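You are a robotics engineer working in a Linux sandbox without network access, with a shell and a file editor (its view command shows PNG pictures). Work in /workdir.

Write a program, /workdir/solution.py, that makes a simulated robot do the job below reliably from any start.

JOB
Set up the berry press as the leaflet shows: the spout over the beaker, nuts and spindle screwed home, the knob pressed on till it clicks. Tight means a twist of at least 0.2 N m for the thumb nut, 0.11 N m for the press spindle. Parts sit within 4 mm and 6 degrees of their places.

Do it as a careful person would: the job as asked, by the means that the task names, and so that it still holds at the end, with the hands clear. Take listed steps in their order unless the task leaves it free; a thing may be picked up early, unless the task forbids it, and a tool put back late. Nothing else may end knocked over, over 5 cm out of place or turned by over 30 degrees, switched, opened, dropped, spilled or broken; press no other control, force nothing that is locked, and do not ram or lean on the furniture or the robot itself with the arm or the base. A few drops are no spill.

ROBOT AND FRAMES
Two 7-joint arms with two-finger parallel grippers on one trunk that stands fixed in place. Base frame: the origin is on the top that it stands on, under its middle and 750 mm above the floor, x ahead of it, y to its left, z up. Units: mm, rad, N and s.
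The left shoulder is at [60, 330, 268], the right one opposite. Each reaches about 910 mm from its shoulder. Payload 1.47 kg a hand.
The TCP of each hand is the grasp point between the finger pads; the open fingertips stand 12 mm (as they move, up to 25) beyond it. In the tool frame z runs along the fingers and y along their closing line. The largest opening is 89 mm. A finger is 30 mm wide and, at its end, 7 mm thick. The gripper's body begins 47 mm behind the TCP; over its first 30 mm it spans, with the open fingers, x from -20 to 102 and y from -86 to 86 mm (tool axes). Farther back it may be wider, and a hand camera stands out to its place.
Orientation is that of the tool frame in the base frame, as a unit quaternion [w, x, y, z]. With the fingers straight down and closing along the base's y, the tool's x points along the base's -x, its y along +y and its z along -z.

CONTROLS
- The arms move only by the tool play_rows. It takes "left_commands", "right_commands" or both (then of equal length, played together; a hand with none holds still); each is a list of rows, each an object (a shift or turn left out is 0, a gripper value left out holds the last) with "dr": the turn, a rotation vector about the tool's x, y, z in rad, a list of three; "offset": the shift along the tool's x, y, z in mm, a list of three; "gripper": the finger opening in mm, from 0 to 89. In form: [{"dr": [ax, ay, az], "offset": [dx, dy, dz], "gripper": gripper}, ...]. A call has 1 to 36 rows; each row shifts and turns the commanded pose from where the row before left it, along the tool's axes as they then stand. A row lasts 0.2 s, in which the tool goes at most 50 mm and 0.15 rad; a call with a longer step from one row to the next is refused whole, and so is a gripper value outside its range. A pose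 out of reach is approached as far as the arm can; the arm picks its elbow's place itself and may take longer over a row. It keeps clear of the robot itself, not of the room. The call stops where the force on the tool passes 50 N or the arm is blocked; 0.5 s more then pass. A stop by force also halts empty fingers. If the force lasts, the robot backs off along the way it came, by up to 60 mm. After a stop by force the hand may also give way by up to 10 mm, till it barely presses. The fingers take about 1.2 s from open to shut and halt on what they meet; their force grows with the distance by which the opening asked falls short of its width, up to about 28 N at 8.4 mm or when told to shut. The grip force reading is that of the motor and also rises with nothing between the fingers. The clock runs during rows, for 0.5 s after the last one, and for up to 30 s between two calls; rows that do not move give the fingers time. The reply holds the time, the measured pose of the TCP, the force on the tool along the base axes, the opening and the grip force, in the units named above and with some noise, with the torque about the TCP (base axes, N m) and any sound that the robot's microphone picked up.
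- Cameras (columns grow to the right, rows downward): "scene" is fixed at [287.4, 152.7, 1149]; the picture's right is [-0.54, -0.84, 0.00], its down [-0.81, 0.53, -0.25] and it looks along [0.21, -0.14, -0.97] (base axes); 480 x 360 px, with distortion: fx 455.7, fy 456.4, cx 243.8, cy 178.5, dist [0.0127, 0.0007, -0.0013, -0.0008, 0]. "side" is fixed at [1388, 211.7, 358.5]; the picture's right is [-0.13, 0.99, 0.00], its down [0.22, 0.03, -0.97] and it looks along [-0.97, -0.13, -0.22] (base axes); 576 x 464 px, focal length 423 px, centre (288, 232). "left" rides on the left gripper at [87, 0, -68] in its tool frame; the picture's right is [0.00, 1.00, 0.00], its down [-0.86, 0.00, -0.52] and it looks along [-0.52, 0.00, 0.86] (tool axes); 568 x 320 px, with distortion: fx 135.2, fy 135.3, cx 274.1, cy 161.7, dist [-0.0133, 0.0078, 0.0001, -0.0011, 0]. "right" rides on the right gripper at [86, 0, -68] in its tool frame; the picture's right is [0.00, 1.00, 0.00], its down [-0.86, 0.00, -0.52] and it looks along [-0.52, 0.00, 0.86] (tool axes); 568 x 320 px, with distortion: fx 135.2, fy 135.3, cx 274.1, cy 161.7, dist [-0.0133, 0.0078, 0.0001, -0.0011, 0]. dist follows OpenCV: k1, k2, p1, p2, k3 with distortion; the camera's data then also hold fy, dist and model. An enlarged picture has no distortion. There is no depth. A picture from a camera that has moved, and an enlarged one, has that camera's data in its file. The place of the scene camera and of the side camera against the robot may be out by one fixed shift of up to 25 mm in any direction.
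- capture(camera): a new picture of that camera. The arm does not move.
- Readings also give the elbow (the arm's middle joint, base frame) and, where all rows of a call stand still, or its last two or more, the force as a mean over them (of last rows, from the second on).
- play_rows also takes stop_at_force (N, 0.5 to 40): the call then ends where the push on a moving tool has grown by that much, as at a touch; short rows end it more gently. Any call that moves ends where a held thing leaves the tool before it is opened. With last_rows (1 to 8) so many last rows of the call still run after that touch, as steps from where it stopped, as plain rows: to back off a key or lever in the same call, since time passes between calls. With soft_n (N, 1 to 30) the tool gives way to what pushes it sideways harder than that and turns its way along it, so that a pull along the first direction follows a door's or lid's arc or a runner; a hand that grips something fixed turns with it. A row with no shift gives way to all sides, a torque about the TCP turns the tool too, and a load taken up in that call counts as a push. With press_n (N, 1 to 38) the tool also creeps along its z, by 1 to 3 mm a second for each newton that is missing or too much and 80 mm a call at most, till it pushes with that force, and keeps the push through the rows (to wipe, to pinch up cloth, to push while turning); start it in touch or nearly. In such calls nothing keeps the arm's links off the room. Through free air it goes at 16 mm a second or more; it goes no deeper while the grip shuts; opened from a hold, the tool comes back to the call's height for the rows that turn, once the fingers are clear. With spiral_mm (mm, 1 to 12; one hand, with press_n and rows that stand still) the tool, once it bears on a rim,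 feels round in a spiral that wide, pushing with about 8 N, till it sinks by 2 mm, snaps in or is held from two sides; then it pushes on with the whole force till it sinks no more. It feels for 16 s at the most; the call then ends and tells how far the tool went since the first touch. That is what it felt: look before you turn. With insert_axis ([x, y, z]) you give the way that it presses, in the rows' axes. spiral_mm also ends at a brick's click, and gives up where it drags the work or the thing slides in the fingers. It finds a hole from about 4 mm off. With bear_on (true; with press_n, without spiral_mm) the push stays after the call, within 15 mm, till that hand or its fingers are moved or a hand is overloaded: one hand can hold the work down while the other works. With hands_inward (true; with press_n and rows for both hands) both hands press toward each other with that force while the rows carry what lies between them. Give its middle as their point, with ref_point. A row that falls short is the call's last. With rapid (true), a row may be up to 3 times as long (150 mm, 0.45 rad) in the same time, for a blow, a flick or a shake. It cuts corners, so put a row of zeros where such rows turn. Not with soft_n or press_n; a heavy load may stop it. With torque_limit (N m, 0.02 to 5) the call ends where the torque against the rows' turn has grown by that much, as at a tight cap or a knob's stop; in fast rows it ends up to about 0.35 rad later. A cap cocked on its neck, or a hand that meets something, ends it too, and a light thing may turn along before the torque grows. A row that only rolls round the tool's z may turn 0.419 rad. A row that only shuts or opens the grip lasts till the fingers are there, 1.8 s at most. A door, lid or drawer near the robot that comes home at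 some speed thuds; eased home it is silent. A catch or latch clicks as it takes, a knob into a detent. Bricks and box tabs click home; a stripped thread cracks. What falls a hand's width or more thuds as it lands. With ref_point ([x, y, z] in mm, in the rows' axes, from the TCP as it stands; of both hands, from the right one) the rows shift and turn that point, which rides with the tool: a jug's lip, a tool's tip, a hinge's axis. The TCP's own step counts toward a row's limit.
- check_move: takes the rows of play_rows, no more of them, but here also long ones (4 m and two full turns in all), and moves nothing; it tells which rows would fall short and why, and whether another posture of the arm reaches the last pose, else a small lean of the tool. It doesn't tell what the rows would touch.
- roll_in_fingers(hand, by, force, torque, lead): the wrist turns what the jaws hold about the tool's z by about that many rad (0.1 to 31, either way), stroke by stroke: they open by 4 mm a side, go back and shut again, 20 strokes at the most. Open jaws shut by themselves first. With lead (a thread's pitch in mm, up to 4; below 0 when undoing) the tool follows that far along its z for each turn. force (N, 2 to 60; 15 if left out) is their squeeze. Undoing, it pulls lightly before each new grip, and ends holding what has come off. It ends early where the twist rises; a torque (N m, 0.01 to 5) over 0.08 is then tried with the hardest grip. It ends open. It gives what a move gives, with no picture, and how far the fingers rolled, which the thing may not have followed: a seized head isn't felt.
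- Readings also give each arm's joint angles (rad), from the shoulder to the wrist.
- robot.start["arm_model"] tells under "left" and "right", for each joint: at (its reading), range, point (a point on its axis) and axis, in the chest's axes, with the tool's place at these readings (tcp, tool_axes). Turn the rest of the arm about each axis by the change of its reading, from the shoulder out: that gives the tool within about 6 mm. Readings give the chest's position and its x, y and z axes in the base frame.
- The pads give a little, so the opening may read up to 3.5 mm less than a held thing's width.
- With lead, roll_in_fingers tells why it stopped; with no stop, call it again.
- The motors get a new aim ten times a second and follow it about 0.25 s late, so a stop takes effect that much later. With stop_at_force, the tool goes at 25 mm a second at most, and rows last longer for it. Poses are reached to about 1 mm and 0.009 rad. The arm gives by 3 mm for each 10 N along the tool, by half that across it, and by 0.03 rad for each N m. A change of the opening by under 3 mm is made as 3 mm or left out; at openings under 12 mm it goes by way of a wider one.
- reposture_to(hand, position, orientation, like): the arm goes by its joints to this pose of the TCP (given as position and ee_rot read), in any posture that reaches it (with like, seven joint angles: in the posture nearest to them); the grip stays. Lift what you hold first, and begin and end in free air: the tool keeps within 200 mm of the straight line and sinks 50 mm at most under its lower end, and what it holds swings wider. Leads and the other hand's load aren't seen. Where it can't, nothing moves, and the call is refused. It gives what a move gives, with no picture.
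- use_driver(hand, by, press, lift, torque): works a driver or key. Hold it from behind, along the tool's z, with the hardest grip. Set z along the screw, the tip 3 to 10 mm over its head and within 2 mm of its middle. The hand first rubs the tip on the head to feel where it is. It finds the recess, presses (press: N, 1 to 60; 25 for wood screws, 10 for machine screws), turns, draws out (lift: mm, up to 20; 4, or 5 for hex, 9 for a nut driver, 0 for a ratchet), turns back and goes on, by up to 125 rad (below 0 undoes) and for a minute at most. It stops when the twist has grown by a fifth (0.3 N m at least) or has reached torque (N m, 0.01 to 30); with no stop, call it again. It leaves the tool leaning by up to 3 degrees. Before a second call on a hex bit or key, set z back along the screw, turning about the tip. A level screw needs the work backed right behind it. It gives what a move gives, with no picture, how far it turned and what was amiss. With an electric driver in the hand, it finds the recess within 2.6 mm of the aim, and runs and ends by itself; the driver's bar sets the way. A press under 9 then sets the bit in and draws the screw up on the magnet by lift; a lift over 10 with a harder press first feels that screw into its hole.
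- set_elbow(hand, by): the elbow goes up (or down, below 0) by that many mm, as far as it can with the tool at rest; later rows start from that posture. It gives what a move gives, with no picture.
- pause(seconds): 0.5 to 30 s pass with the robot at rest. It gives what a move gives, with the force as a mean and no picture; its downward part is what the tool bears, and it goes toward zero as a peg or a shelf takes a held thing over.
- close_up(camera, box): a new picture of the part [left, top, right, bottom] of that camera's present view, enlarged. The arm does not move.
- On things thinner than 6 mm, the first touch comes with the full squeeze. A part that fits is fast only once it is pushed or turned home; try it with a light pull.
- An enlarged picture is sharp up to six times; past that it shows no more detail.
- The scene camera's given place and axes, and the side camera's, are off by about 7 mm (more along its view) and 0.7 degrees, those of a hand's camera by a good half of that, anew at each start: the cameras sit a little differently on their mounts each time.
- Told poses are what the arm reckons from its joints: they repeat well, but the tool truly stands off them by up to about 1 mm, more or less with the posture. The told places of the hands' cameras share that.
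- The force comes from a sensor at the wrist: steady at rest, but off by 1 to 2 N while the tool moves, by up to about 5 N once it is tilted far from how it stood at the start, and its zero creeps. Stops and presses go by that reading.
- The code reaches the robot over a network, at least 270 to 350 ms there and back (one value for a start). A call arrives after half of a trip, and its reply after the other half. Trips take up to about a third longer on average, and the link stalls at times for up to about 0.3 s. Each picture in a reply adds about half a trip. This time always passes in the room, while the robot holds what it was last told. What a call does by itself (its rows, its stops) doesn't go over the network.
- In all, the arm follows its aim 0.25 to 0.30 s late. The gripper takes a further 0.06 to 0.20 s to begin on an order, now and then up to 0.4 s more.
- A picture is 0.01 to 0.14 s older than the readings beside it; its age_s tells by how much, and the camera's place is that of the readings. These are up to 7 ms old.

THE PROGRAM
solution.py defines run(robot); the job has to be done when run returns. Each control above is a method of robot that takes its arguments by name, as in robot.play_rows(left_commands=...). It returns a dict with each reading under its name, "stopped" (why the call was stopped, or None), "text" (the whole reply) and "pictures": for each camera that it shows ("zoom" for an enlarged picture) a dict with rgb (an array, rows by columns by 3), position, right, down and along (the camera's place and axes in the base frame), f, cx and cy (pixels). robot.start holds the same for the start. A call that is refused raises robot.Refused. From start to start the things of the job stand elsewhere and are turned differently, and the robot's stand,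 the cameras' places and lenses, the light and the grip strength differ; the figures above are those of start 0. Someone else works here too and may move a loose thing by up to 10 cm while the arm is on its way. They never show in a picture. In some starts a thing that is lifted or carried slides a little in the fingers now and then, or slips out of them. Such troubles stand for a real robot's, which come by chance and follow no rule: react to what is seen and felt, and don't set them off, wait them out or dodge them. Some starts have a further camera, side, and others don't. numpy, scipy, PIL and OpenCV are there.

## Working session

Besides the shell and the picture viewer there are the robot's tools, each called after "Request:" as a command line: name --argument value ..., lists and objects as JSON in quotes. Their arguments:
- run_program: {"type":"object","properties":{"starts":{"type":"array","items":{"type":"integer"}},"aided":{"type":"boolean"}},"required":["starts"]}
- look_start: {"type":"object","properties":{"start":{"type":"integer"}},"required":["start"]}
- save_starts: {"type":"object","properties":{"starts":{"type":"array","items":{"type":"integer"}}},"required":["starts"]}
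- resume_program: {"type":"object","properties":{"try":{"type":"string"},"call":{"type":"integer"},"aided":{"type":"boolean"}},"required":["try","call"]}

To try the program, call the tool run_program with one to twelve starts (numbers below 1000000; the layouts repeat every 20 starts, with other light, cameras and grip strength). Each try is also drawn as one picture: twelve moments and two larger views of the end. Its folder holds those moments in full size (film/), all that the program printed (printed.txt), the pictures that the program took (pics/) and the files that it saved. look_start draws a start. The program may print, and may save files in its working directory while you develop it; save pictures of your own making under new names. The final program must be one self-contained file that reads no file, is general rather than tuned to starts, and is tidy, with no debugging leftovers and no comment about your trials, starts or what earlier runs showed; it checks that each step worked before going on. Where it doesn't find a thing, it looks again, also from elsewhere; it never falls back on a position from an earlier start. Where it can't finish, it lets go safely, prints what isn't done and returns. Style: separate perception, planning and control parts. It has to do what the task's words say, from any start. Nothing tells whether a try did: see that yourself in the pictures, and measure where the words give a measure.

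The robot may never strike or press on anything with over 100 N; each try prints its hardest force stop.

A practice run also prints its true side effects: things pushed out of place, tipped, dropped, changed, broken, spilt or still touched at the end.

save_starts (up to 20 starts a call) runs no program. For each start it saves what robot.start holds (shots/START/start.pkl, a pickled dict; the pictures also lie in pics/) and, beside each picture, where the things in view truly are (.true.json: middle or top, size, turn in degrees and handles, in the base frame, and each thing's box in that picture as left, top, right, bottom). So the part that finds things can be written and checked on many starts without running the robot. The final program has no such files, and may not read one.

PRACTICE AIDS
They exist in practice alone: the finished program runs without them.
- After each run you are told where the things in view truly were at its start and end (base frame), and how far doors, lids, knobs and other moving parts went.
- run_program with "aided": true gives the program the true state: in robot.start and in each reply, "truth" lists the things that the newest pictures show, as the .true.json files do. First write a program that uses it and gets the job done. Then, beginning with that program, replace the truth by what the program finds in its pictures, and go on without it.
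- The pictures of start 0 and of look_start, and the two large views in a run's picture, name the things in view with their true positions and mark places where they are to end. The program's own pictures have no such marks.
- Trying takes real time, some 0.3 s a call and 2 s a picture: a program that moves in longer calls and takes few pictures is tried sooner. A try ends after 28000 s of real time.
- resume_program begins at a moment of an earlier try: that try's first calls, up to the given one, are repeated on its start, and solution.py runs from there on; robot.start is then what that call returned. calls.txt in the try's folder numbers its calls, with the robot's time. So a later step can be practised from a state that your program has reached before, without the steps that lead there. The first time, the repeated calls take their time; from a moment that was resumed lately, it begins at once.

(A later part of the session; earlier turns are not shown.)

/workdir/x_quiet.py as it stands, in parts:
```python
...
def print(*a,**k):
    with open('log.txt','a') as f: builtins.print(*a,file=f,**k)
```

```bash
cd /workdir; sed -n 1640,1945p solution.py
```

```text
            if pose is not None:
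                return Pose.upright(pose.p * [1, 1, 0], pose.yaw)
        raise Failure("the stand of the press is nowhere to be seen")

    def measure_stand(self):
        """Finds the stand, and learns from three views of it how the hand's camera sits on its mount."""
        for swing in (0.0, 0.4, -0.4):
            rough, views = self.spot_stand(), []
            middle = rough @ vec(0, -25, 0)
            bounds = np.vstack([ring(middle + Z * BOARD_TOP, 150), ring(rough.p + Z * STUD_TOP, 100)])
            for side in (0, np.pi, -np.pi / 2):
                self.go_over(middle, rough.yaw + side + swing, 280)
                views.append(self.view(bounds))
            stands = [find_stand(view) for view in views]
            if None not in stands:
                stand, mount, score = calibrate(views, stands)
                if score > STAND.plain:
                    self.workplace.stand.pose, self.mount = stand, mount
                    self.workplace.block.pose = stand @ Pose(BLOCK_PLACE)
                    return
        raise Failure("the stand of the press can't be measured")

    def strips(self, point, aheads):
        """Views of strips of the table, each so far ahead of a point as the hand faces."""
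        centre = Pose.upright(point, self.hand.aim.yaw).at_height(30)
        return [self.view(centre @ (CORNERS * (120, 170, 0) + X * ahead)) for ahead in aheads]

    def sweep(self, lookouts):
        """Views of the mat from lookouts, which are given in the stand's frame by a point and an azimuth."""
        stand, views = self.workplace.stand.pose, []
        for x, y, azimuth in lookouts:
            self.go_over(stand @ vec(x, y, 0), stand.yaw + azimuth)
            views += self.strips(stand @ vec(x, y, 0), (70, -150))
        return views

    def survey(self):
        """Finds the parts, from more and more lookouts till all are seen."""
        for lookouts in SWEEPS:
            views = self.sweep(lookouts)
            self.place_block(views)
            for part in self.workplace.parts:
                part.pose = part.pose or find_part(views, part, self.workplace)
            if all(part.pose for part in self.workplace.parts):
                return

    def place_block(self, views):
        block = self.workplace.block
        views = [view.behind(self.workplace.solids(block)) for view in views]
        block.pose = best_sighting([locate_part(views, BLOCK, block.pose)], BLOCK.plain) or block.pose

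    def follow_stand(self):
        """Sees whether the stand has been shifted, and with it all that is fitted to it."""
        workplace = self.workplace
        middle = workplace.stand.pose @ vec(0, -25, BOARD_TOP)
        self.go_over(middle, height=TRAVEL_HEIGHT + 20)
        motion = stand_motion(self.view(np.vstack([ring(middle, 150), ring(middle + 170 * Z, 100)])), workplace)
        if np.linalg.norm(motion @ ring(middle, 90) - ring(middle, 90), axis=1).max() > 2:
            for thing in (workplace.stand, *[part for part in workplace.parts if part.fitted]):
                thing.pose = motion @ thing.pose

    def wider_and_wider(self, part):
        """Sets of views: round a part's last place, and then all over the table."""
        if part.pose is not None:
            self.go_over(part.pose.p, height=max(TRAVEL_HEIGHT, part.pose.p[2] + 170))
            yield [self.view(part.kind.bounds(part.pose, 45)), *self.strips(part.pose.p, (90, -90))]
        for lookouts in SWEEPS:
            views = self.sweep(lookouts)
            for other in self.workplace.loose_parts:
                if other is not part:
                    other.pose = find_part(views, other, self.workplace) or other.pose
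            yield views

    def examine(self, part, pose):
        """Looks at a sighted part from above and from two sides; gives how it lies, or None if it isn't there."""
        middle, bounds = part.kind.middle(pose), part.kind.bounds(pose, 25)
        self.go_over(middle, height=max(TRAVEL_HEIGHT, pose.p[2] + 170))
        views = [self.view(bounds)]
        for lookout in list(self.planner.side_lookouts(middle))[:2]:
            with suppress(Mishap):
                self.hand.travel(*lookout)
                views.append(self.view(bounds))
        return confirm_part(views, part, pose, self.workplace)

    def search(self, part):
        """Looks for a part, and examines the likeliest sightings till one is borne out."""
        for _ in range(2):
            empty = []
            for views in self.wider_and_wider(part):
                enough = len(empty) + 3
                for pose, score in sightings_of(views, part, self.workplace):
                    middle = part.kind.middle(pose)
                    if score > FAINT and len(empty) < enough and all(flat_distance(middle, p) > 15 for p in empty):
                        part.pose = self.examine(part, pose)
                        if part.pose is not None:
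                            return
                        empty.append(middle)
                self.hand.mind_the_time()
        raise Failure(f"the {part.kind.name} is nowhere to be seen")

    def close_look(self, part, keep_turn=False):
        """A part's pose as seen from where the hand is, or None if it isn't near its known place.

        Only from this near and from one side does it show which way round a small part has fallen.
        """
        view = self.view(part.kind.bounds(part.pose, 12)).behind(self.workplace.solids(part))
        sightings = [favoured(locate_part([view], part.kind, part.pose))]
        if part.handled and 90 in part.kind.tilts and not keep_turn:
            sightings.append(locate_part([view], part.kind, part.pose @ part.kind.reversal))
        seen = best_sighting(sightings, part.kind.plain - 0.08)
        return Pose(seen.p, part.pose.R) if seen and keep_turn else seen

    def line_up(self, part, held, transfer):
        """Sees anew where the held part and its seat are; gives the pose that the part is to take."""
        seat, kind, hand = transfer.seat, part.kind, self.hand
        expected = hand.aim @ held
        view = self.view(np.vstack([kind.bounds(expected, 10), kind.bounds(seat.nearest(expected), 20)]))
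        part.pose = hand.aim @ held
        turned_over = abs(transfer.pick.pose.R[2, 2] - transfer.place.pose.R[2, 2]) > 0.3
        views = [view.behind(self.workplace.solids(part))]
        seen = locate_in_hand(views, kind, part.pose, transfer.grip, hand.aim, turned_over)
        part.pose = best_sighting([seen], FAINT) or part.pose
        if seat.pegs:
            peg = min(seat.pose @ seat.pegs, key=lambda point: np.linalg.norm(point - view.camera.p))
            view = self.view(peg + 22 * CORNERS)
        return locate_seat([view.behind(self.workplace.solids(seat.base))], seat) @ seat.nearest(part.pose)


# ======================================================================================
# The job: putting the press together
# ======================================================================================

PARKING = -2.1
ROUNDS_PER_PART = 16
TOUCH = 4.0
LOOK_GAP, PEEK = 20.0, 30.0
STROKE_OPENING = 38.0
RISING_TWIST = 0.08
GIVE = 0.1
HARDEST_PRESS = 46.0
HOPS = [radius * heading(angle) for radius, count in ((1.8, 6), (3.4, 10)) for angle in all_round(count)]


class Fitter:
    """Brings parts to their seats and makes them fast.  held is the held part's pose in the tool frame."""

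    def __init__(self, hand, planner, scout):
        self.hand, self.planner, self.scout = hand, planner, scout
        self.held, self.heading_for = None, hand.aim

    def fit(self, part, seat):
        lost, bumped, trouble = part.pose is None, False, "it took too many moves"
        for _ in range(ROUNDS_PER_PART):
            self.hand.mind_the_time()
            transfer = None
            try:
                if bumped:
                    self.scout.follow_stand()
                if lost:
                    self.scout.search(part)
                lost, bumped, transfer = False, False, self.planner.next_transfer(part, seat)
                if transfer is None:
                    raise Mishap("no grip on it is within reach")
                if self.pick_up(part, transfer):
                    self.set_down(part, transfer)
                    if transfer.seat is seat:
                        self.finish(part, transfer)
                        part.fitted = True
                        return
                    self.let_go(transfer.grip)
                    lost = not transfer.seat.entry
                self.get_clear()
            except Mishap as mishap:
                print(f"{part.kind.name}: {mishap}")
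                lost, bumped, trouble = True, part.handled, str(mishap)
                self.planner.shunned.append(self.heading_for)
                self.recover(part, transfer)
        raise Failure(f"{part.kind.name}: {trouble}")

    def approach(self, visit, offset, opening=None):
        """Goes to a point above a visit's pose, feeling its way where things are near."""
        self.heading_for = visit.pose
        self.hand.travel(visit.hover, visit.joints)
        self.hand.move(visit.pose.shifted(offset).at_height(visit.pose.p[2] + STRAIGHT_RISE), opening=opening)
        if self.hand.feel(visit.pose.shifted(offset), 1.5 * TOUCH, 5):
            raise Mishap("something is in the way")

    def check_grip(self, grip):
        if not self.hand.holds(grip.width):
            raise Mishap("it isn't in the fingers")

    def pick_up(self, part, transfer):
        """Takes a part up to travel height and tells so, unless a last look has it lying the other way round."""
        hand, grip = self.hand, transfer.grip
        self.approach(transfer.pick, Z * LAST_LOOK, grip.opening)
        seen = self.scout.close_look(part) or (part.pose if part.overturned else None)
        if seen is None:
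            raise Mishap("it isn't where it was")
        if seen.gap(part.pose)[1] > np.pi / 2:
            part.pose = seen
            return False
        grasp = seen @ part.pose.inverse() @ transfer.pick.pose
        part.pose = grasp @ grip.pose.inverse()
        hand.move(grasp.shifted(Z * LAST_LOOK))
        part.handled = True
        if hand.feel(grasp, 1.5 * TOUCH, 3):
            if hand.pose.p[2] > grasp.p[2] + 3:
                raise Mishap("the fingers met something on the way down")
            hand.play([grasp.at_height(hand.pose.p[2] + 1)])
        hand.set_opening(0)
        self.check_grip(grip)
        self.measure_hold(part, grip)
        hand.rise(grasp.p[2] + STRAIGHT_RISE, 12)
        self.check_grip(grip)
        hand.move(transfer.pick.hover, 25)
        self.check_grip(grip)
        return True

    def measure_hold(self, part, grip):
        """Tells how the gripped part sits in the hand.  The pads square the spindle better than a picture shows."""
        hand = self.hand
        part.pose = (hand.pose @ grip.pose.inverse()).at_height(part.pose.p[2])
        self.held = hand.pose.inverse() @ part.pose
        seen = part.kind is not SPINDLE and self.scout.close_look(part, keep_turn=part.kind is not BEAM)
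        if seen:
            self.held = hand.aim.inverse() @ seen

    def set_down(self, part, transfer):
        """Lines the part up with its seat by sight and lowers it by touch, till it goes all the way in."""
        hand, seat = self.hand, transfer.seat
        height, aside = Z * (seat.entry + LOOK_GAP), transfer.place.pose.R[:, 1] * PEEK * bool(seat.pegs)
        self.approach(transfer.place, height + aside)
        for _ in range(3):
            self.check_grip(transfer.grip)
            goal = self.scout.line_up(part, self.held, transfer)
            self.held = hand.aim.inverse() @ part.pose
            tool = goal @ self.held.inverse()
            hand.move(tool.shifted(height), 10)
            seated = self.lower(tool, seat)
            self.check_grip(transfer.grip)
            if seated:
                part.pose = goal.shifted((hand.pose.p - tool.p) * [1, 1, 0])
                return
            hand.move(tool.shifted(height).at_height(hand.aim.p[2] + LOOK_GAP), 10)
            hand.move(tool.shifted(height + aside), 10)
        raise Mishap("it doesn't go into its seat")

    def lower(self, tool, seat):
        """Lowers the held part till it stops; tells whether the tool got down to the given pose.

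        Small parts that catch on a rim are rubbed round it.  Long ones would tilt in the fingers
        or drag the stand, so they are lifted and tried a little to every side instead.
        """
        hand, small = self.hand, seat.thread or seat.clicks
        slack = 2 if seat.thread else max(seat.entry / 2, 2.5) if seat.entry else 10

        def caught(least=1 if seat.thread else min(slack, 3)):
            return seat.entry and least < hand.pose.p[2] - tool.p[2] < seat.entry + 5

        if not hand.feel(tool.shifted(Z * (seat.entry + 4)), TOUCH, 3):
            self.enter(tool, seat)
        if caught():
            hand.feel(tool.shifted(-Z * 8), TOUCH, 0.7)
        if caught() and small:
            hand.feel_round(4)
            hand.play([tool.toward(hand.aim, 0.5 if seat.thread else 1).at_height(hand.aim.p[2])])
        for offset in HOPS:
            if small or not caught(slack):
                break
            above = tool.shifted(offset).at_height(max(hand.pose.p[2] + 2, tool.p[2] + seat.entry + 3))
            hand.play([hand.aim.at_height(above.p[2])] * 2 + [above] * 2)
            self.enter(tool.shifted(offset), seat)
        return -(3 if seat.thread else 7.5) < hand.pose.p[2] - tool.p[2] < slack

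    def enter(self, tool, seat):
        """Creeps past the seat's rim, and goes on down to the first touch."""
        if not self.hand.feel(tool.shifted(Z * (seat.entry - 3)), TOUCH, 0.7):
            self.hand.feel(tool.shifted(-Z * 10), TOUCH, 1.5)

    def let_go(self, grip):
        self.held = None
        self.hand.set_opening(grip.opening)

    def finish(self, part, transfer):
        """Makes a part fast that has just been set down in its seat, and sees that it is in place."""
        hand, seat = self.hand, transfer.seat
        first_sound = len(hand.sounds)
        if seat.thread:
            self.screw_home(part, seat.thread, transfer.grip)
        self.let_go(transfer.grip)
        hand.rise(hand.aim.p[2] + LAST_LOOK + 20, 15)
        if not seat.thread:
            self.inspect(part, seat)
        if seat.clicks:
            self.press_home(part, first_sound)
        self.get_clear()

    def inspect(self, part, seat):
        seen = self.scout.close_look(part, keep_turn=True)
        if seen is None:
            raise Mishap("it isn't to be seen in its seat")
        part.pose = part.pose.shifted((seen.p - part.pose.p) * [1, 1, 0])
        if flat_distance(seen.p, seat.pose.p) > 3.2:
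            raise Mishap("it sits off its place")

    def screw_home(self, part, thread, grip):
        """Turns the held part down its thread, stroke by stroke, till it takes the twist.
```

```bash
cd /workdir; cat u.py | head -60; echo ------; sed -n 1600,1640p solution.py; grep -n "^def \|^class " solution.py | sed -n 1,140p; cat runs/038_start219/pics/064_zoom.json
```

```text
from tp import *
import glob
def pics(run):
    d=glob.glob(f'runs/{run}')[0]; out=[]
    for f in sorted(glob.glob(d+'/pics/*zoom.png'),key=lambda f:int(f.split('/')[-1].split('_')[0])):
        p=json.load(open(f[:-4]+'.json')); p['file']=f; out.append(p)
    return out
def load(p):
    p['rgb']=cv2.imread(p['file'])[...,::-1].copy(); return p
def state(run,n,i):
    s=pickle.load(open(f'runs/{run}/state{n}.pkl','rb')); W,P=setup(i%20)
    for t,(p,f) in zip([W.stand,W.block]+W.parts,s['things']): t.pose=p and Pose(*p); t.fitted=f
    return W,P,Pose(*s['mount']),Pose(*s['cam'])
def hview(p,mount,cam,opening=89):
    return View(load(p),mount,[s.at(camera_pose(p)@cam.inverse()) for s in hand_solids(opening)])
def crop(v,point,half=50,sc=3,items=()):
    c=v.project(point); im=overlay(v,items,sc); h=int(half*v.scale(point)*sc); x,y=(c*sc).astype(int)
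    im=cv2.copyMakeBorder(im,h,h,h,h,0); return cv2.resize(im[y:y+2*h,x:x+2*h],(320,320),interpolation=cv2.INTER_CUBIC)
------
        self.aim = camera_pose(picture) @ self.camera_place.inverse()
        return picture


# ======================================================================================
# The job: looking round
# ======================================================================================


def ring(centre, radius):
    return arc(centre, radius, 16)[0]


class Scout:
    """Takes the pictures, and keeps what is known of the workplace up to date."""

    def __init__(self, hand, planner):
        self.hand, self.planner, self.workplace = hand, planner, planner.workplace
        self.mount = Pose()

    def view(self, points):
        picture = self.hand.photograph(points)
        return View(picture, self.mount, [solid.at(self.hand.aim) for solid in hand_solids(self.hand.opening)])

    def go_over(self, point, azimuth=None, height=TRAVEL_HEIGHT):
        """Takes the camera over a point, or as near as the arm gets."""
        pose, joints = self.planner.lookout(point, azimuth, height)
        if pose is not None:
            with suppress(Mishap):
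                self.hand.travel(pose, joints)

    def spot_stand(self):
        """The stand's rough pose, from the scene camera or else from the hand's."""
        robot = self.hand.robot
        height, width = np.shape(robot.start["pictures"]["scene"]["rgb"])[:2]
        for point in (vec(350, 350, 0), vec(450, 100, 0), vec(400, -150, 0), vec(600, 300, 0)):
            pose = find_stand(View(robot.close_up(camera="scene", box=[0, 0, width, height])["pictures"]["zoom"]))
            if pose is None:
                self.go_over(point, height=400)
                pose = find_stand(self.view(ring(point, 300)))
            if pose is not None:
25:def vec(x, y, z):
29:def unit(v):
33:def turn(rotation_vector):
38:def turn_of(matrix):
43:def heading(angle):
47:def bearing(v):
51:def wrap(angle, period=2 * np.pi):
55:def flat_distance(a, b):
59:class Pose:
109:class Solid:
156:def hidden_by(solids, eye, points):
163:def spheres_at(pose, spheres):
167:def looking_down(azimuth, lean=0.0):
175:def all_round(count):
194:def curves(*pieces):
198:def only(piece, keep):
202:def arc(centre, radius, count, middle=0.0, half=np.pi):
208:def segment(a, b, count):
213:def polygon(corners, count):
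217:def facing(eye, contour):
223:def prism(eye, contour, bottom, top):
229:def flanks(eye, a, b, radius, count):
241:def drum(eye, radius, bottom, top, count):
246:def both_ends(radius, length, count):
250:def outside(eye, piece, *solids):
255:def placed(outline, pose):
263:def stud_outline(eye):
270:def studs_outline(eye):
274:def dish_outline(eye):
278:def board_outline(eye):
286:def stand_outline(eye):
291:def block_outline(eye):
296:def beaker_outline(eye):
301:def pan_outline(eye):
307:def basket_outline(eye):
311:def plate_outline(eye):
317:def beam_outline(eye):
328:def nut_outline(eye):
334:def knob_outline(eye):
344:def spindle_outline(eye):
366:def finger_reach(opening):
371:def hand_solids(opening):
383:def hand_spheres(opening):
396:class Grip:
405:def grip_from_above(contact, floor, width, opening, azimuth=0.0, lean=0.0, cost=0.0):
413:def grips_across(contact, floor, width, cost=0.0):
419:def grips_on_wall(radius, height, floor, angles):
424:def grips_on_lying(rest, contact, width, leans, azimuths=(0.0, np.pi), cost=0.0):
432:def grips_for_tipping(rest, contact, width, swing):
447:class Kind:
548:class Thing:
565:class Thread:
574:class Seat:
603:class Workplace:
643:def camera_pose(picture):
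648:class View:
708:def sample(image, pixels):
716:def edge_tensor(image):
722:def edge_field(image, valid=None):
729:def doubled(normals):
733:def placed_outline(outline, pose, view):
741:def search(views, outline, pose, spans, spins=(0.0,), step=1.0):
764:class Matches:
776:def match(view, outline, pose, window):
798:def solve(matches, pose, prior, freedom, tolerance, mount=None, mount_freedom=np.zeros(6)):
833:def support(views, outline, pose):
844:def refine(views, outline, pose, freedom, windows=(6, 4, 3, 2, 2)):
862:def locate(views, kind, pose, frame, freedom, spans, spins=(0.0,), step=1.0):
878:def centre_spout(views, pose):
895:def ripple(view, points):
906:def grid(frame, half_x, half_y):
912:def thread_support(view, spindle):
921:def locate_part(views, kind, pose):
932:def locate_in_hand(views, kind, pose, grip, tool, turned_over):
940:def locate_seat(views, seat):
953:def footprint(view, height):
962:def level_edges(views, height):
983:def peaks(scores, first, allowed, count, floor=MAT_TOP):
991:def template(points, tangents, half):
998:def candidates(views, kind, count, allowed=lambda spots: np.ones(len(spots), bool), floor=MAT_TOP):
1021:def spindle_candidates(views, allowed, on_floor):
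1040:def ways_to_lie(views, kind, spot):
1051:def fallen_candidates(views, kind, allowed, on_floor):
1061:def favoured(sighting):
1066:def best_sighting(sightings, least):
1071:def stand_motion(view, workplace):
1079:def find_stand(view):
1087:def sightings_of(views, part, workplace):
1119:def find_part(views, part, workplace):
1123:def propped_up(views, kind, pose):
1133:def confirm_part(views, part, pose, workplace):
1149:def calibrate(views, stands):
1184:def leaflet_steps(workplace):
1203:class Arm:
1259:class Visit:
1268:class Transfer:
1277:class Planner:
1457:class Mishap(Exception):
1461:class Failure(Exception):
1465:class Hand:
1609:def ring(centre, radius):
1613:class Scout:
1782:class Fitter:
2040:def park_other_arm(robot):
2057:def run(robot):
{"position": [260.5, -155.9, 113.7], "right": [-0.2719, -0.9623, 0.0008], "down": [-0.8247, 0.2335, 0.5152], "along": [-0.496, 0.1394, -0.8571], "f": 242.6, "cx": 72.6, "cy": 127.5, "age_s": 0.031}
```

```bash
cd /workdir; python3 - <<'E'
from PIL import Image
ims=[Image.open(f'runs/038_start219/pics/{n}_zoom.png').convert('RGB') for n in ('042','051','059','064')]
print([i.size for i in ims])
W=640
ims=[i.resize((W,int(i.size[1]*W/i.size[0]))) for i in ims]
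H=max(i.size[1] for i in ims)
o=Image.new('RGB',(2*W,2*H))
for k,i in enumerate(ims): o.paste(i,((k%2)*W,(k//2)*H))
o.save('tmp/pan219.png')
E
grep -n "^PAN\b\|^PAN =" -A22 solution.py | head -70
```

```text
[(568, 319), (568, 319), (568, 319), (568, 319)]
520:PAN = Kind("pan", pan_outline,
521-           [Solid.cylinder(62, (0, 24), bore=59), Solid.cylinder(62, (0, 3)), Solid.box((-5, 5), (-92, -62), (9, 18))],
522-           1, grips_on_wall(59.6, 17, 10.5, np.radians(np.arange(-60, 241, 15))), (UPRIGHT, 24))
523-BASKET = Kind("basket", basket_outline, [Solid.cylinder(45, (0, 60), bore=42), Solid.cylinder(45, (0, 42))], 0,
524-              grips_on_wall(42.1, 52, 45.5, [0]), (UPRIGHT, 60))
525-PLATE = Kind("plate", plate_outline, [Solid.cylinder(40.5, (0, 5)), Solid.cylinder(11, (5, 35.7))], 0,
526-             grips_across(Z * 26, 14, 21.6), (UPRIGHT, 5), tilts=(134,), waist=(2.5, 80))
527-BEAM = Kind("beam", beam_outline,
528-            [Solid.box((-101, 101), (-13, 13), (0, BEAM_THICKNESS)), Solid.cylinder(20, (0, BEAM_THICKNESS))], 2,
529-            grips_across(Z * 7, 1.5, 39.3) + grips_across(vec(-50, 0, 7), 1.5, 25.6, 3)
530-            + grips_across(vec(50, 0, 7), 1.5, 25.6, 3), (UPRIGHT, BEAM_THICKNESS))
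531-NUT = Kind("thumb nut", nut_outline, [Solid.cylinder(13.7, (5, 16)), Solid.cylinder(NUT_HUB, (0, 5))], 0,
532-           grips_across(Z * 10.5, 3, 26.8), (UPRIGHT, 16), tilts=(36, 90, 180), waist=(10.5, 26.8))
533-SPINDLE = Kind("spindle", spindle_outline,
534-               [Solid.cylinder(6, (0, SPINDLE_LENGTH)), Solid.cylinder(HEX_CORNER, (THREAD_LENGTH, HEX_TOP))], 6,
535-               grips_on_lying(LYING, Z * 58, 24.9, (0, 15, -15, 30, -30))
536-               + grips_on_lying(LYING, Z * 68, 24.9, (0, 15, -15), cost=2)
537-               + grips_on_lying(LYING, Z * 29, 11.8, (0, 15, -15), cost=1)
538-               + grips_on_lying(LYING, Z * SPINDLE_LENGTH / 2, 77, (10, -10, 20, -20), (-np.pi / 2, np.pi / 2), 5),
539-               (LYING, 11), 0.52, 1.0)
540-KNOB = Kind("knob", knob_outline, [Solid.cylinder(26, (11.4, KNOB_HEIGHT)), Solid.cylinder(KNOB_HUB, (0, 11.4))], 6,
541-            grips_across(Z * 19, 10, 51.9), (UPRIGHT, KNOB_HEIGHT), 0.45, tilts=(39, 90, 180), waist=(18.7, 51.9))
542-NUT_TOP_GRIPS = NUT.grips[:2]
```

View /workdir/tmp/pan219.png

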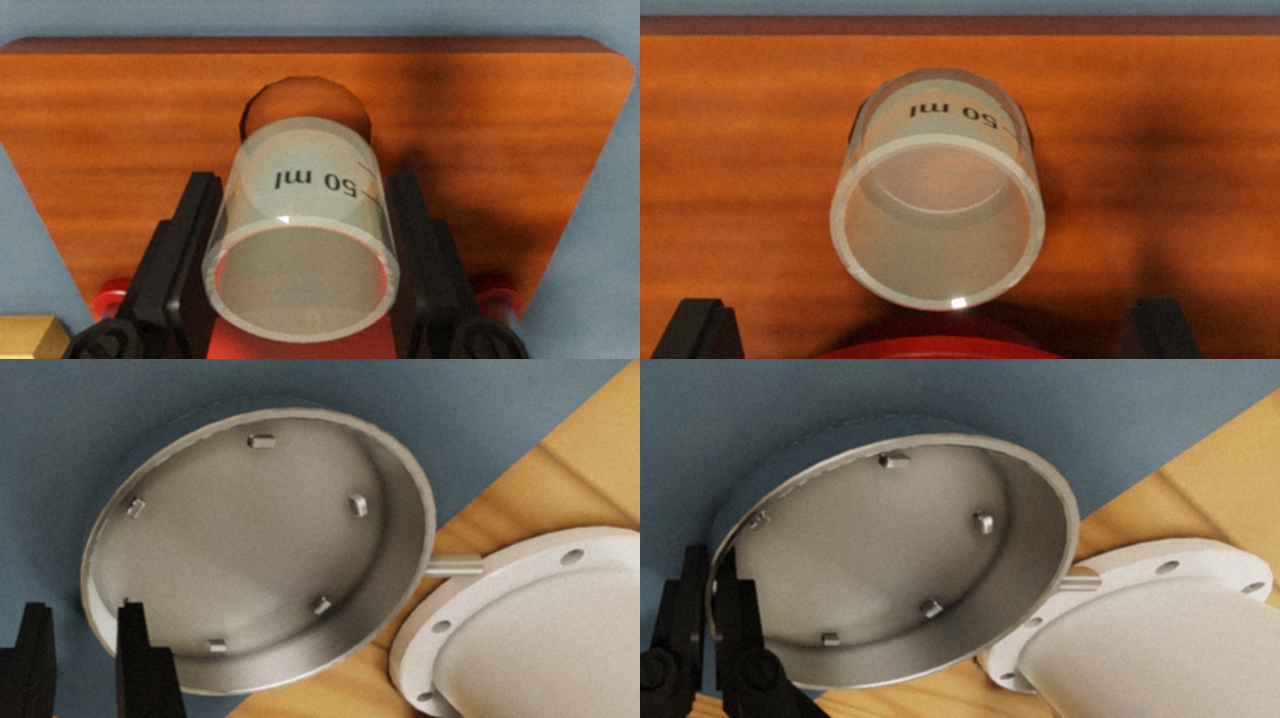

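```bash
cd /workdir; sed -n 296,306p solution.py; sed -n 545,705p solution.py; sed -n 830,952p solution.py; sed -n 1149,1200p solution.py; sed -n 1580,1602p solution.py
```

```text
def beaker_outline(eye):
    """It is clear, so the inner edges of its mouth and of its floor show from every side."""
    return curves(drum(eye, 23, 0, 40, 48), arc(Z * 40, 20, 48), arc(Z * 4, 20, 48))


def pan_outline(eye):
    """The spout points along -y."""
    spout = flanks(eye, vec(0, -63, SPOUT_HEIGHT), vec(0, -91, SPOUT_HEIGHT), SPOUT_RADIUS, 20)
    return curves(drum(eye, 62, 0, 24, 72), arc(Z * 24, 59, 72), outside(eye, spout, Solid.cylinder(62, (0, 24))))




@dataclass(eq=False)
class Thing:
    """A thing in the room; pose is None while its place isn't known.  Once handled, it may have fallen over."""
    kind: Kind
    pose: Pose = None
    handled: bool = False
    fitted: bool = False

    @property
    def solids(self):
        return [] if self.pose is None else [solid.at(self.pose) for solid in self.kind.solids]

    @property
    def overturned(self):
        return bool(self.kind.tilts) and self.pose.tilt > 0.5


@dataclass
class Thread:
    """travel is the way from first resting on the thread to home, pace the turn in one row."""
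    pitch: float
    travel: float
    torque: float
    pace: float


@dataclass(eq=False)
class Seat:
    """Where a part is to be set down, in the frame of the thing that takes it.

    entry is the height above that place at which the two may first touch.  grips are those
    that may bring the part there, and turns are its turns about its z that will do.  Once
    there, it is screwed along a thread, or pressed till it clicks, or just let go.  A part
    that lies on its side is first stood up in the seat named by via.  pegs are the points
    of the seat that the held part would hide; it is held to one side while they are looked at.
    """
    base: Thing
    place: Pose
    entry: float
    grips: list
    turns: np.ndarray = field(default_factory=lambda: all_round(24))
    thread: Thread = None
    clicks: bool = False
    via: "Seat" = None
    pegs: tuple = ()

    @property
    def pose(self):
        return self.base.pose @ self.place

    def nearest(self, pose):
        """The seated pose that is turned most like the given one."""
        spin = (self.pose.inverse() @ pose).yaw
        return self.pose.turned(spin if len(self.turns) > 2 else min(self.turns, key=lambda a: abs(wrap(a - spin))))


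class Workplace:
    """All that is known of the things on the table."""

    def __init__(self):
        self.stand, self.block = Thing(STAND), Thing(BLOCK)
        self.parts = [Thing(kind) for kind in (PAN, BASKET, PLATE, BEAM, KNOB, SPINDLE, NUT, NUT, BEAKER)]
        self.robot_solids = []

    def all_of(self, kind):
        return [part for part in self.parts if part.kind is kind]

    @property
    def loose_parts(self):
        return [part for part in self.parts if not part.fitted]

    def on_floor(self, points):
        """The points of the board, the mat or the table that lie under the given ones."""
        local = self.stand.pose.inverse() @ points
        tops = [top * (np.abs(local - solid.pose.p) < solid.half)[..., :2].all(-1, keepdims=True)
                for solid, top in ((MAT, MAT_TOP), (BOARD, BOARD_TOP))]
        return points * [1, 1, 0] + Z * np.max(tops, 0)

    def is_vacant(self, part, pose):
        """Whether a part could be at a pose without being in the very place of another loose one."""
        return all(flat_distance(part.kind.middle(pose), other.kind.middle(other.pose)) > 12
                   for other in self.loose_parts if other is not part and other.pose)

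    def solids(self, *without):
        things = [self.stand, self.block, *self.parts]
        return [solid for thing in things if thing not in without for solid in thing.solids]

    def obstacles(self, *without):
        return self.solids(*without) + self.robot_solids + [s.at(self.stand.pose) for s in (LEAFLET, KITCHENWARE)]


# ======================================================================================
# Perception: pictures, and the fitting of known outlines to their edges
# ======================================================================================


def camera_pose(picture):
    u, _, vt = np.linalg.svd(np.array([picture[k] for k in ("right", "down", "along")], float).T)
    return Pose(picture["position"], u @ vt)


class View:
    """An enlarged (hence undistorted) picture with its camera.

    mount corrects the told camera pose.  blockers are solids that hide what lies behind them.
    """

    def __init__(self, picture, mount=None, blockers=()):
        self.told = camera_pose(picture)
        self.camera = self.told @ (mount or Pose())
        self.f = float(picture["f"])
        self.centre = np.array([picture["cx"], picture["cy"]], float)
        rgb = np.asarray(picture["rgb"])[..., :3].astype(np.float32)
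        self.size = np.array(rgb.shape[1::-1])
        self.blockers = list(blockers)
        self.smooth(16 * np.sqrt(rgb + 4), 0.8)

    def smooth(self, tone, blur):
        self.tone = cv2.GaussianBlur(tone, (0, 0), blur)
        self.grain = max(float(np.median(edge_tensor(self.tone)[2])) ** 0.5, 0.3)
        self._fields = {}

    def blurred(self, blur):
        view = copy.copy(self)
        if blur > 0:
            view.smooth(self.tone, blur)
        return view

    def behind(self, solids):
        """The same view with more things in the way."""
        view = copy.copy(self)
        view.blockers = self.blockers + solids
        return view

    def project(self, points):
        local = (points - self.camera.p) @ self.camera.R
        return local[..., :2] / np.maximum(local[..., 2:], 1.0) * self.f + self.centre

    def scale(self, point):
        """Pixels per millimetre at a point."""
        return self.f / max((point - self.camera.p) @ self.camera.R[:, 2], 1.0)

    def inside(self, pixels, border=3):
        return ((pixels > border) & (pixels < self.size - 1 - border)).all(-1)

    def shows(self, points):
        seen = self.inside(self.project(points))
        return seen & ~hidden_by(self.blockers, self.camera.p, points) if seen.any() else seen

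    def normals(self, points, tangents):
        along = self.project(points + 0.05 * tangents) - self.project(points)
        along /= np.linalg.norm(along, axis=-1, keepdims=True) + 1e-12
        return np.stack([along[..., 1], -along[..., 0]], -1)

    def field(self, blur):
        blur = round(blur * 2) / 2
        if blur not in self._fields:
            self._fields[blur] = edge_field(cv2.GaussianBlur(self.tone, (0, 0), blur) if blur else self.tone)
        return self._fields[blur]
    return pose, mount


def support(views, outline, pose):
    """The share of an outline's visible points that lie on an edge of their own direction."""
    votes = []
    for view in views:
        points, tangents = placed_outline(outline, pose, view)
        normals = view.normals(pose @ points, tangents @ pose.R.T)
        edges = sample(view.field(max(0.25 * view.scale(pose.p), 0.5)), view.project(pose @ points)[None])[0]
        votes += list((edges * doubled(normals)).sum(1))
    return float(np.mean(votes)) if len(votes) >= 25 else 0.0


def refine(views, outline, pose, freedom, windows=(6, 4, 3, 2, 2)):
    """Settles an outline on the nearest edges; gives the pose and its support."""
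    prior = pose
    for window in windows:
        matches = [match(view, outline, pose, window) for view in views]
        pose, _ = solve(matches, pose, prior, freedom, window / 3)
    return pose, support(views, outline, pose)


# ======================================================================================
# Perception: finding things, and telling exactly where they are
# ======================================================================================

CELL = 1.5
FAINT = 0.3
FLOORS = (MAT_TOP, BOARD_TOP, 0.0)


def locate(views, kind, pose, frame, freedom, spans, spins=(0.0,), step=1.0):
    """Fits a thing's outline near a pose; gives the fitted pose and its support.

    freedom (see solve), the spans of the search along each axis and its spins about z
    are all meant in the given frame.
    """
    inner = frame.inverse() @ pose
    outline = placed(kind.outline, inner)
    views = [view.blurred(kind.texture * view.scale(frame.p))
             for view in views if len(placed_outline(outline, frame, view)[0])]
    if not views:
        return pose, 0.0
    frame, score = refine(views, outline, search(views, outline, frame, spans, spins, step), freedom)
    return frame @ inner, score


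def centre_spout(views, pose):
    """Turns a pan onto the strip that is least like the ground or a shadow on it; edges alone mislead here."""
    angles, radii = np.radians(np.arange(-20, 20.1, 0.25)), np.arange(70, 91, 1.5)
    points = pose @ (np.array([np.outer(radii, heading(a - np.pi / 2)) for a in angles]) + Z * SPOUT_HEIGHT)
    oddness = np.zeros(len(angles))
    for view in views:
        seen = view.behind([PAN.solids[0].at(pose)]).shows(points.reshape(-1, 3)).reshape(points.shape[:2])
        colours = sample(view.tone, view.project(points))[:, seen.mean(0) > 0.8]
        if colours.size:
            ground = np.median(colours, 0)
            shade = np.minimum((colours * ground).sum(2) / (ground * ground).sum(1), 1)
            odd = ((colours - shade[..., None] * ground) ** 2).sum(2)
            oddness += (odd / (odd + 150)).sum(1)
    strip = np.ones(2 * round(SPOUT_RADIUS / radii.mean() / (angles[1] - angles[0])) + 1)
    return pose.turned(angles[np.convolve(oddness, strip, "same").argmax()]) if oddness.any() else pose


def ripple(view, points):
    """How purely the brightness ripples with the spindle's pitch, along the rows of a 1 mm grid of points."""
    pixels = view.project(points)
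    image = cv2.GaussianBlur(sample(view.tone, pixels).mean(2), (1, 0), 0, sigmaY=0.8)
    fine = (image - cv2.GaussianBlur(image, (0, 1), 1.5)) * view.inside(pixels, 4)
    phase = 2 * np.pi / SPINDLE_PITCH * np.arange(image.shape[1], dtype=np.float32)
    waves = cv2.GaussianBlur(np.dstack([fine * np.cos(phase), fine * np.sin(phase), fine ** 2]), (0, 1), 5)
    share = 2 * (waves[..., 0] ** 2 + waves[..., 1] ** 2) / (waves[..., 2] + (0.7 * view.grain) ** 2)
    return cv2.blur(share ** 2, (41, 5))


def grid(frame, half_x, half_y):
    """Points 1 mm apart in a frame's xy plane."""
    xs, ys = np.meshgrid(np.arange(-half_x, half_x + 1), np.arange(-half_y, half_y + 1))
    return frame @ np.dstack([xs, ys, 0 * xs])


def thread_support(view, spindle):
    """The purest ripple on about that side of a spindle's thread that faces the camera."""
    middle, axis = spindle @ (Z * THREAD_LENGTH / 2), spindle.R[:, 2]
    across = unit(np.cross(view.camera.p - middle, axis))
    frame = Pose(middle, np.c_[axis, across, np.cross(axis, across)]) @ Pose(Z * 5)
    spins = np.linspace(-0.12, 0.12, 5)
    return max(float(ripple(view, grid(frame.turned(spin), 21, 5))[:, 21].max()) for spin in spins)


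def locate_part(views, kind, pose):
    """Fits a part that lies or stands near a pose; gives the fitted pose and its support."""
    frame = Pose(kind.middle(pose))
    has_yaw = bool(kind.symmetry) or np.sin(pose.tilt) > 0.2
    spins = np.arange(-6, 6.1, 1.5) / kind.radius if has_yaw else [0.0]
    pose, score = locate(views, kind, pose, frame, (4, 4, 0.5, 0.003, 0.003, 0.1 * has_yaw), (5, 5, 0), spins)
    if kind is SPINDLE:
        score += min(0.5 * max(thread_support(view, pose) for view in views), 0.2)
    return centre_spout(views, pose) if kind is PAN else pose, score


def locate_in_hand(views, kind, pose, grip, tool, turned_over):
    """Fits a held part.  It may have slid down between the pads, and so also aside once it is turned over."""
    frame = Pose.upright(pose @ grip.contact, bearing(np.cross(tool.R[:, 1], Z)))
    if turned_over:
        return locate(views, kind, pose, frame, (3, 1, 4, 0.002, 0.002, 0.1), (10, 1, 10), (-0.2, -0.1, 0, 0.1, 0.2))
    return locate(views, kind, pose, frame, (0.1, 1, 4, 0.004, 0.006, 0.01 * bool(kind.symmetry)), (0, 1, 10))


def locate_seat(views, seat):
    """How far the views have a seat from where it is taken to be, as a motion in the base frame."""
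    mouth, base = seat.place.p + Z * seat.entry, seat.base.pose

    def landmarks(eye):
        edges = seat.base.kind.outline(eye)
        return only(edges, np.abs(edges[0][:, 2] - mouth[2]) < 65)

    pose, score = locate(views, replace(seat.base.kind, outline=landmarks), base, Pose(base @ mouth),
                         (1.5, 1.5, 0.5, 0, 0, 0.01), (3, 3, 0))
    return pose @ base.inverse() if score > FAINT else Pose()


def calibrate(views, stands):
    """The stand's pose, the hand camera's true place against its told one, and their support.

    views show the stand from several sides, and stands are its poses as each has them.
    """
    matches = [match(view, stand_outline, stand, 2) for view, stand in zip(views, stands)]
    prior = Pose.upright(np.mean([stand.p for stand in stands], 0) * [1, 1, 0], stands[0].yaw)
    freedom, mount_freedom = (20, 20, 0, 0, 0, 0.05), (4, 4, 6, 0.007, 0.007, 0.007)
    stand, mount = prior, Pose()
    for tolerance in (50, 10, 3, 1):
        stand, mount = solve(matches, stand, prior, freedom, tolerance, mount, mount_freedom)
    for window in (3, 2):
        matches = [match(view, stand_outline, stand, window) for view in views]
        stand, mount = solve(matches, stand, prior, freedom, window / 3, mount, mount_freedom)
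    return stand, mount, min(support([view], stand_outline, stand) for view in views)


# ======================================================================================
# Planning: which grip, and in which posture
# ======================================================================================

TRAVEL_HEIGHT = 330.0
STRAIGHT_RISE = 90.0
LAST_LOOK = 40.0
WRIST_LIMIT = 2.95
WRIST_SWING = np.radians(150)
EASY = 5.0
# Spheres round the upper arm, with a margin: how far along it, how far to its inner side, and the radius.
UPPER_ARM = ((20, 90, 42), (105, 95, 67), (105, 40, 63), (160, 0, 55), (225, 0, 50), (290, 0, 50))
# Lookouts over the mat, in the stand's frame: x, y and the side that the camera is on.
SWEEPS = [[(x, -95, -np.pi / 2) for x in (0, -290, 290)],
          [(-130, 0, np.pi), (-300, -30, np.pi), (130, 0, 0), (300, -30, 0), (0, -170, 0)],
          [(x, y, -np.pi / 2) for y in (-170, 20) for x in (-360, -150, 150, 360)]]


def leaflet_steps(workplace):
    """Each part with its seat, in the leaflet's order."""
    stand, nuts = workplace.stand, workplace.all_of(NUT)
    beaker, pan, basket, plate, beam, spindle, knob = (
        workplace.all_of(kind)[0] for kind in (BEAKER, PAN, BASKET, PLATE, BEAM, SPINDLE, KNOB))
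    block_seat = Seat(workplace.block, Pose(), BLOCK_HEIGHT, SPINDLE_SIDE_GRIPS)
    return [(beaker, Seat(stand, Pose(RECESS), 4.3, BEAKER.grips)),
            (pan, Seat(stand, Pose(Z * DISH_FLOOR), 4, PAN.grips, [0.0])),
            (basket, Seat(pan, Pose(Z * 4), 6, BASKET.grips)),
            (plate, Seat(basket, Pose(Z * 42), 18, PLATE.grips)),
            (beam, Seat(stand, Pose(Z * POST_SHOULDER), STUD_TOP - POST_SHOULDER, BEAM.grips, [0.0, np.pi],
                        pegs=(vec(-POST_OFFSET, 0, 12), vec(POST_OFFSET, 0, 12)))),
            *[(nut, Seat(beam, Pose((x, 0, 21.6)), 5.8, NUT_TOP_GRIPS, thread=Thread(1.25, 7.4, 0.3, 0.4)))
              for nut, x in zip(nuts, (POST_OFFSET, -POST_OFFSET))],
            (spindle, Seat(beam, Pose(Z * 8.7), 5.3, SPINDLE_TOP_GRIPS, thread=Thread(SPINDLE_PITCH, 14.8, 0.18, 0.15),
                           via=block_seat)),
            (knob, Seat(beam, Pose(Z * 61), 10, KNOB.grips, clicks=True))]
        if self.aim.p[2] < height - 1:
            self.move(self.aim.at_height(height), step)

    @property
    def camera_place(self):
        """The told place of the camera in the tool frame, averaged over the noisy readings."""
        return Pose(np.mean([place.p for place in self.camera_places], 0),
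                    Rotation.from_matrix([place.R for place in self.camera_places]).mean().as_matrix())

    def photograph(self, points):
        """An enlarged picture that takes in the points.  The aim is set to where the tool then stood."""
        local = (self.pose @ self.camera_place).inverse() @ points
        pixels = local[:, :2] / np.maximum(local[:, 2:], 10) * self.lens["f"] + [self.lens["cx"], self.lens["cy"]]
        whole = np.array(np.shape(self.lens["rgb"])[1::-1])
        low, high = np.clip(pixels.min(0), 0, whole), np.clip(pixels.max(0), 0, whole)
        size = whole * max(((high - low) / whole).max(), SMALLEST_BOX / whole[0])
        corner = np.clip((low + high - size) / 2, 0, whole - size)
        box = [int(round(edge)) for edge in (*corner, *(corner + size))]
        picture = self.robot.close_up(camera=self.side, box=box)["pictures"]["zoom"]
        self.camera_places.append(self.pose.inverse() @ camera_pose(picture))
        self.aim = camera_pose(picture) @ self.camera_place.inverse()
        return picture
```

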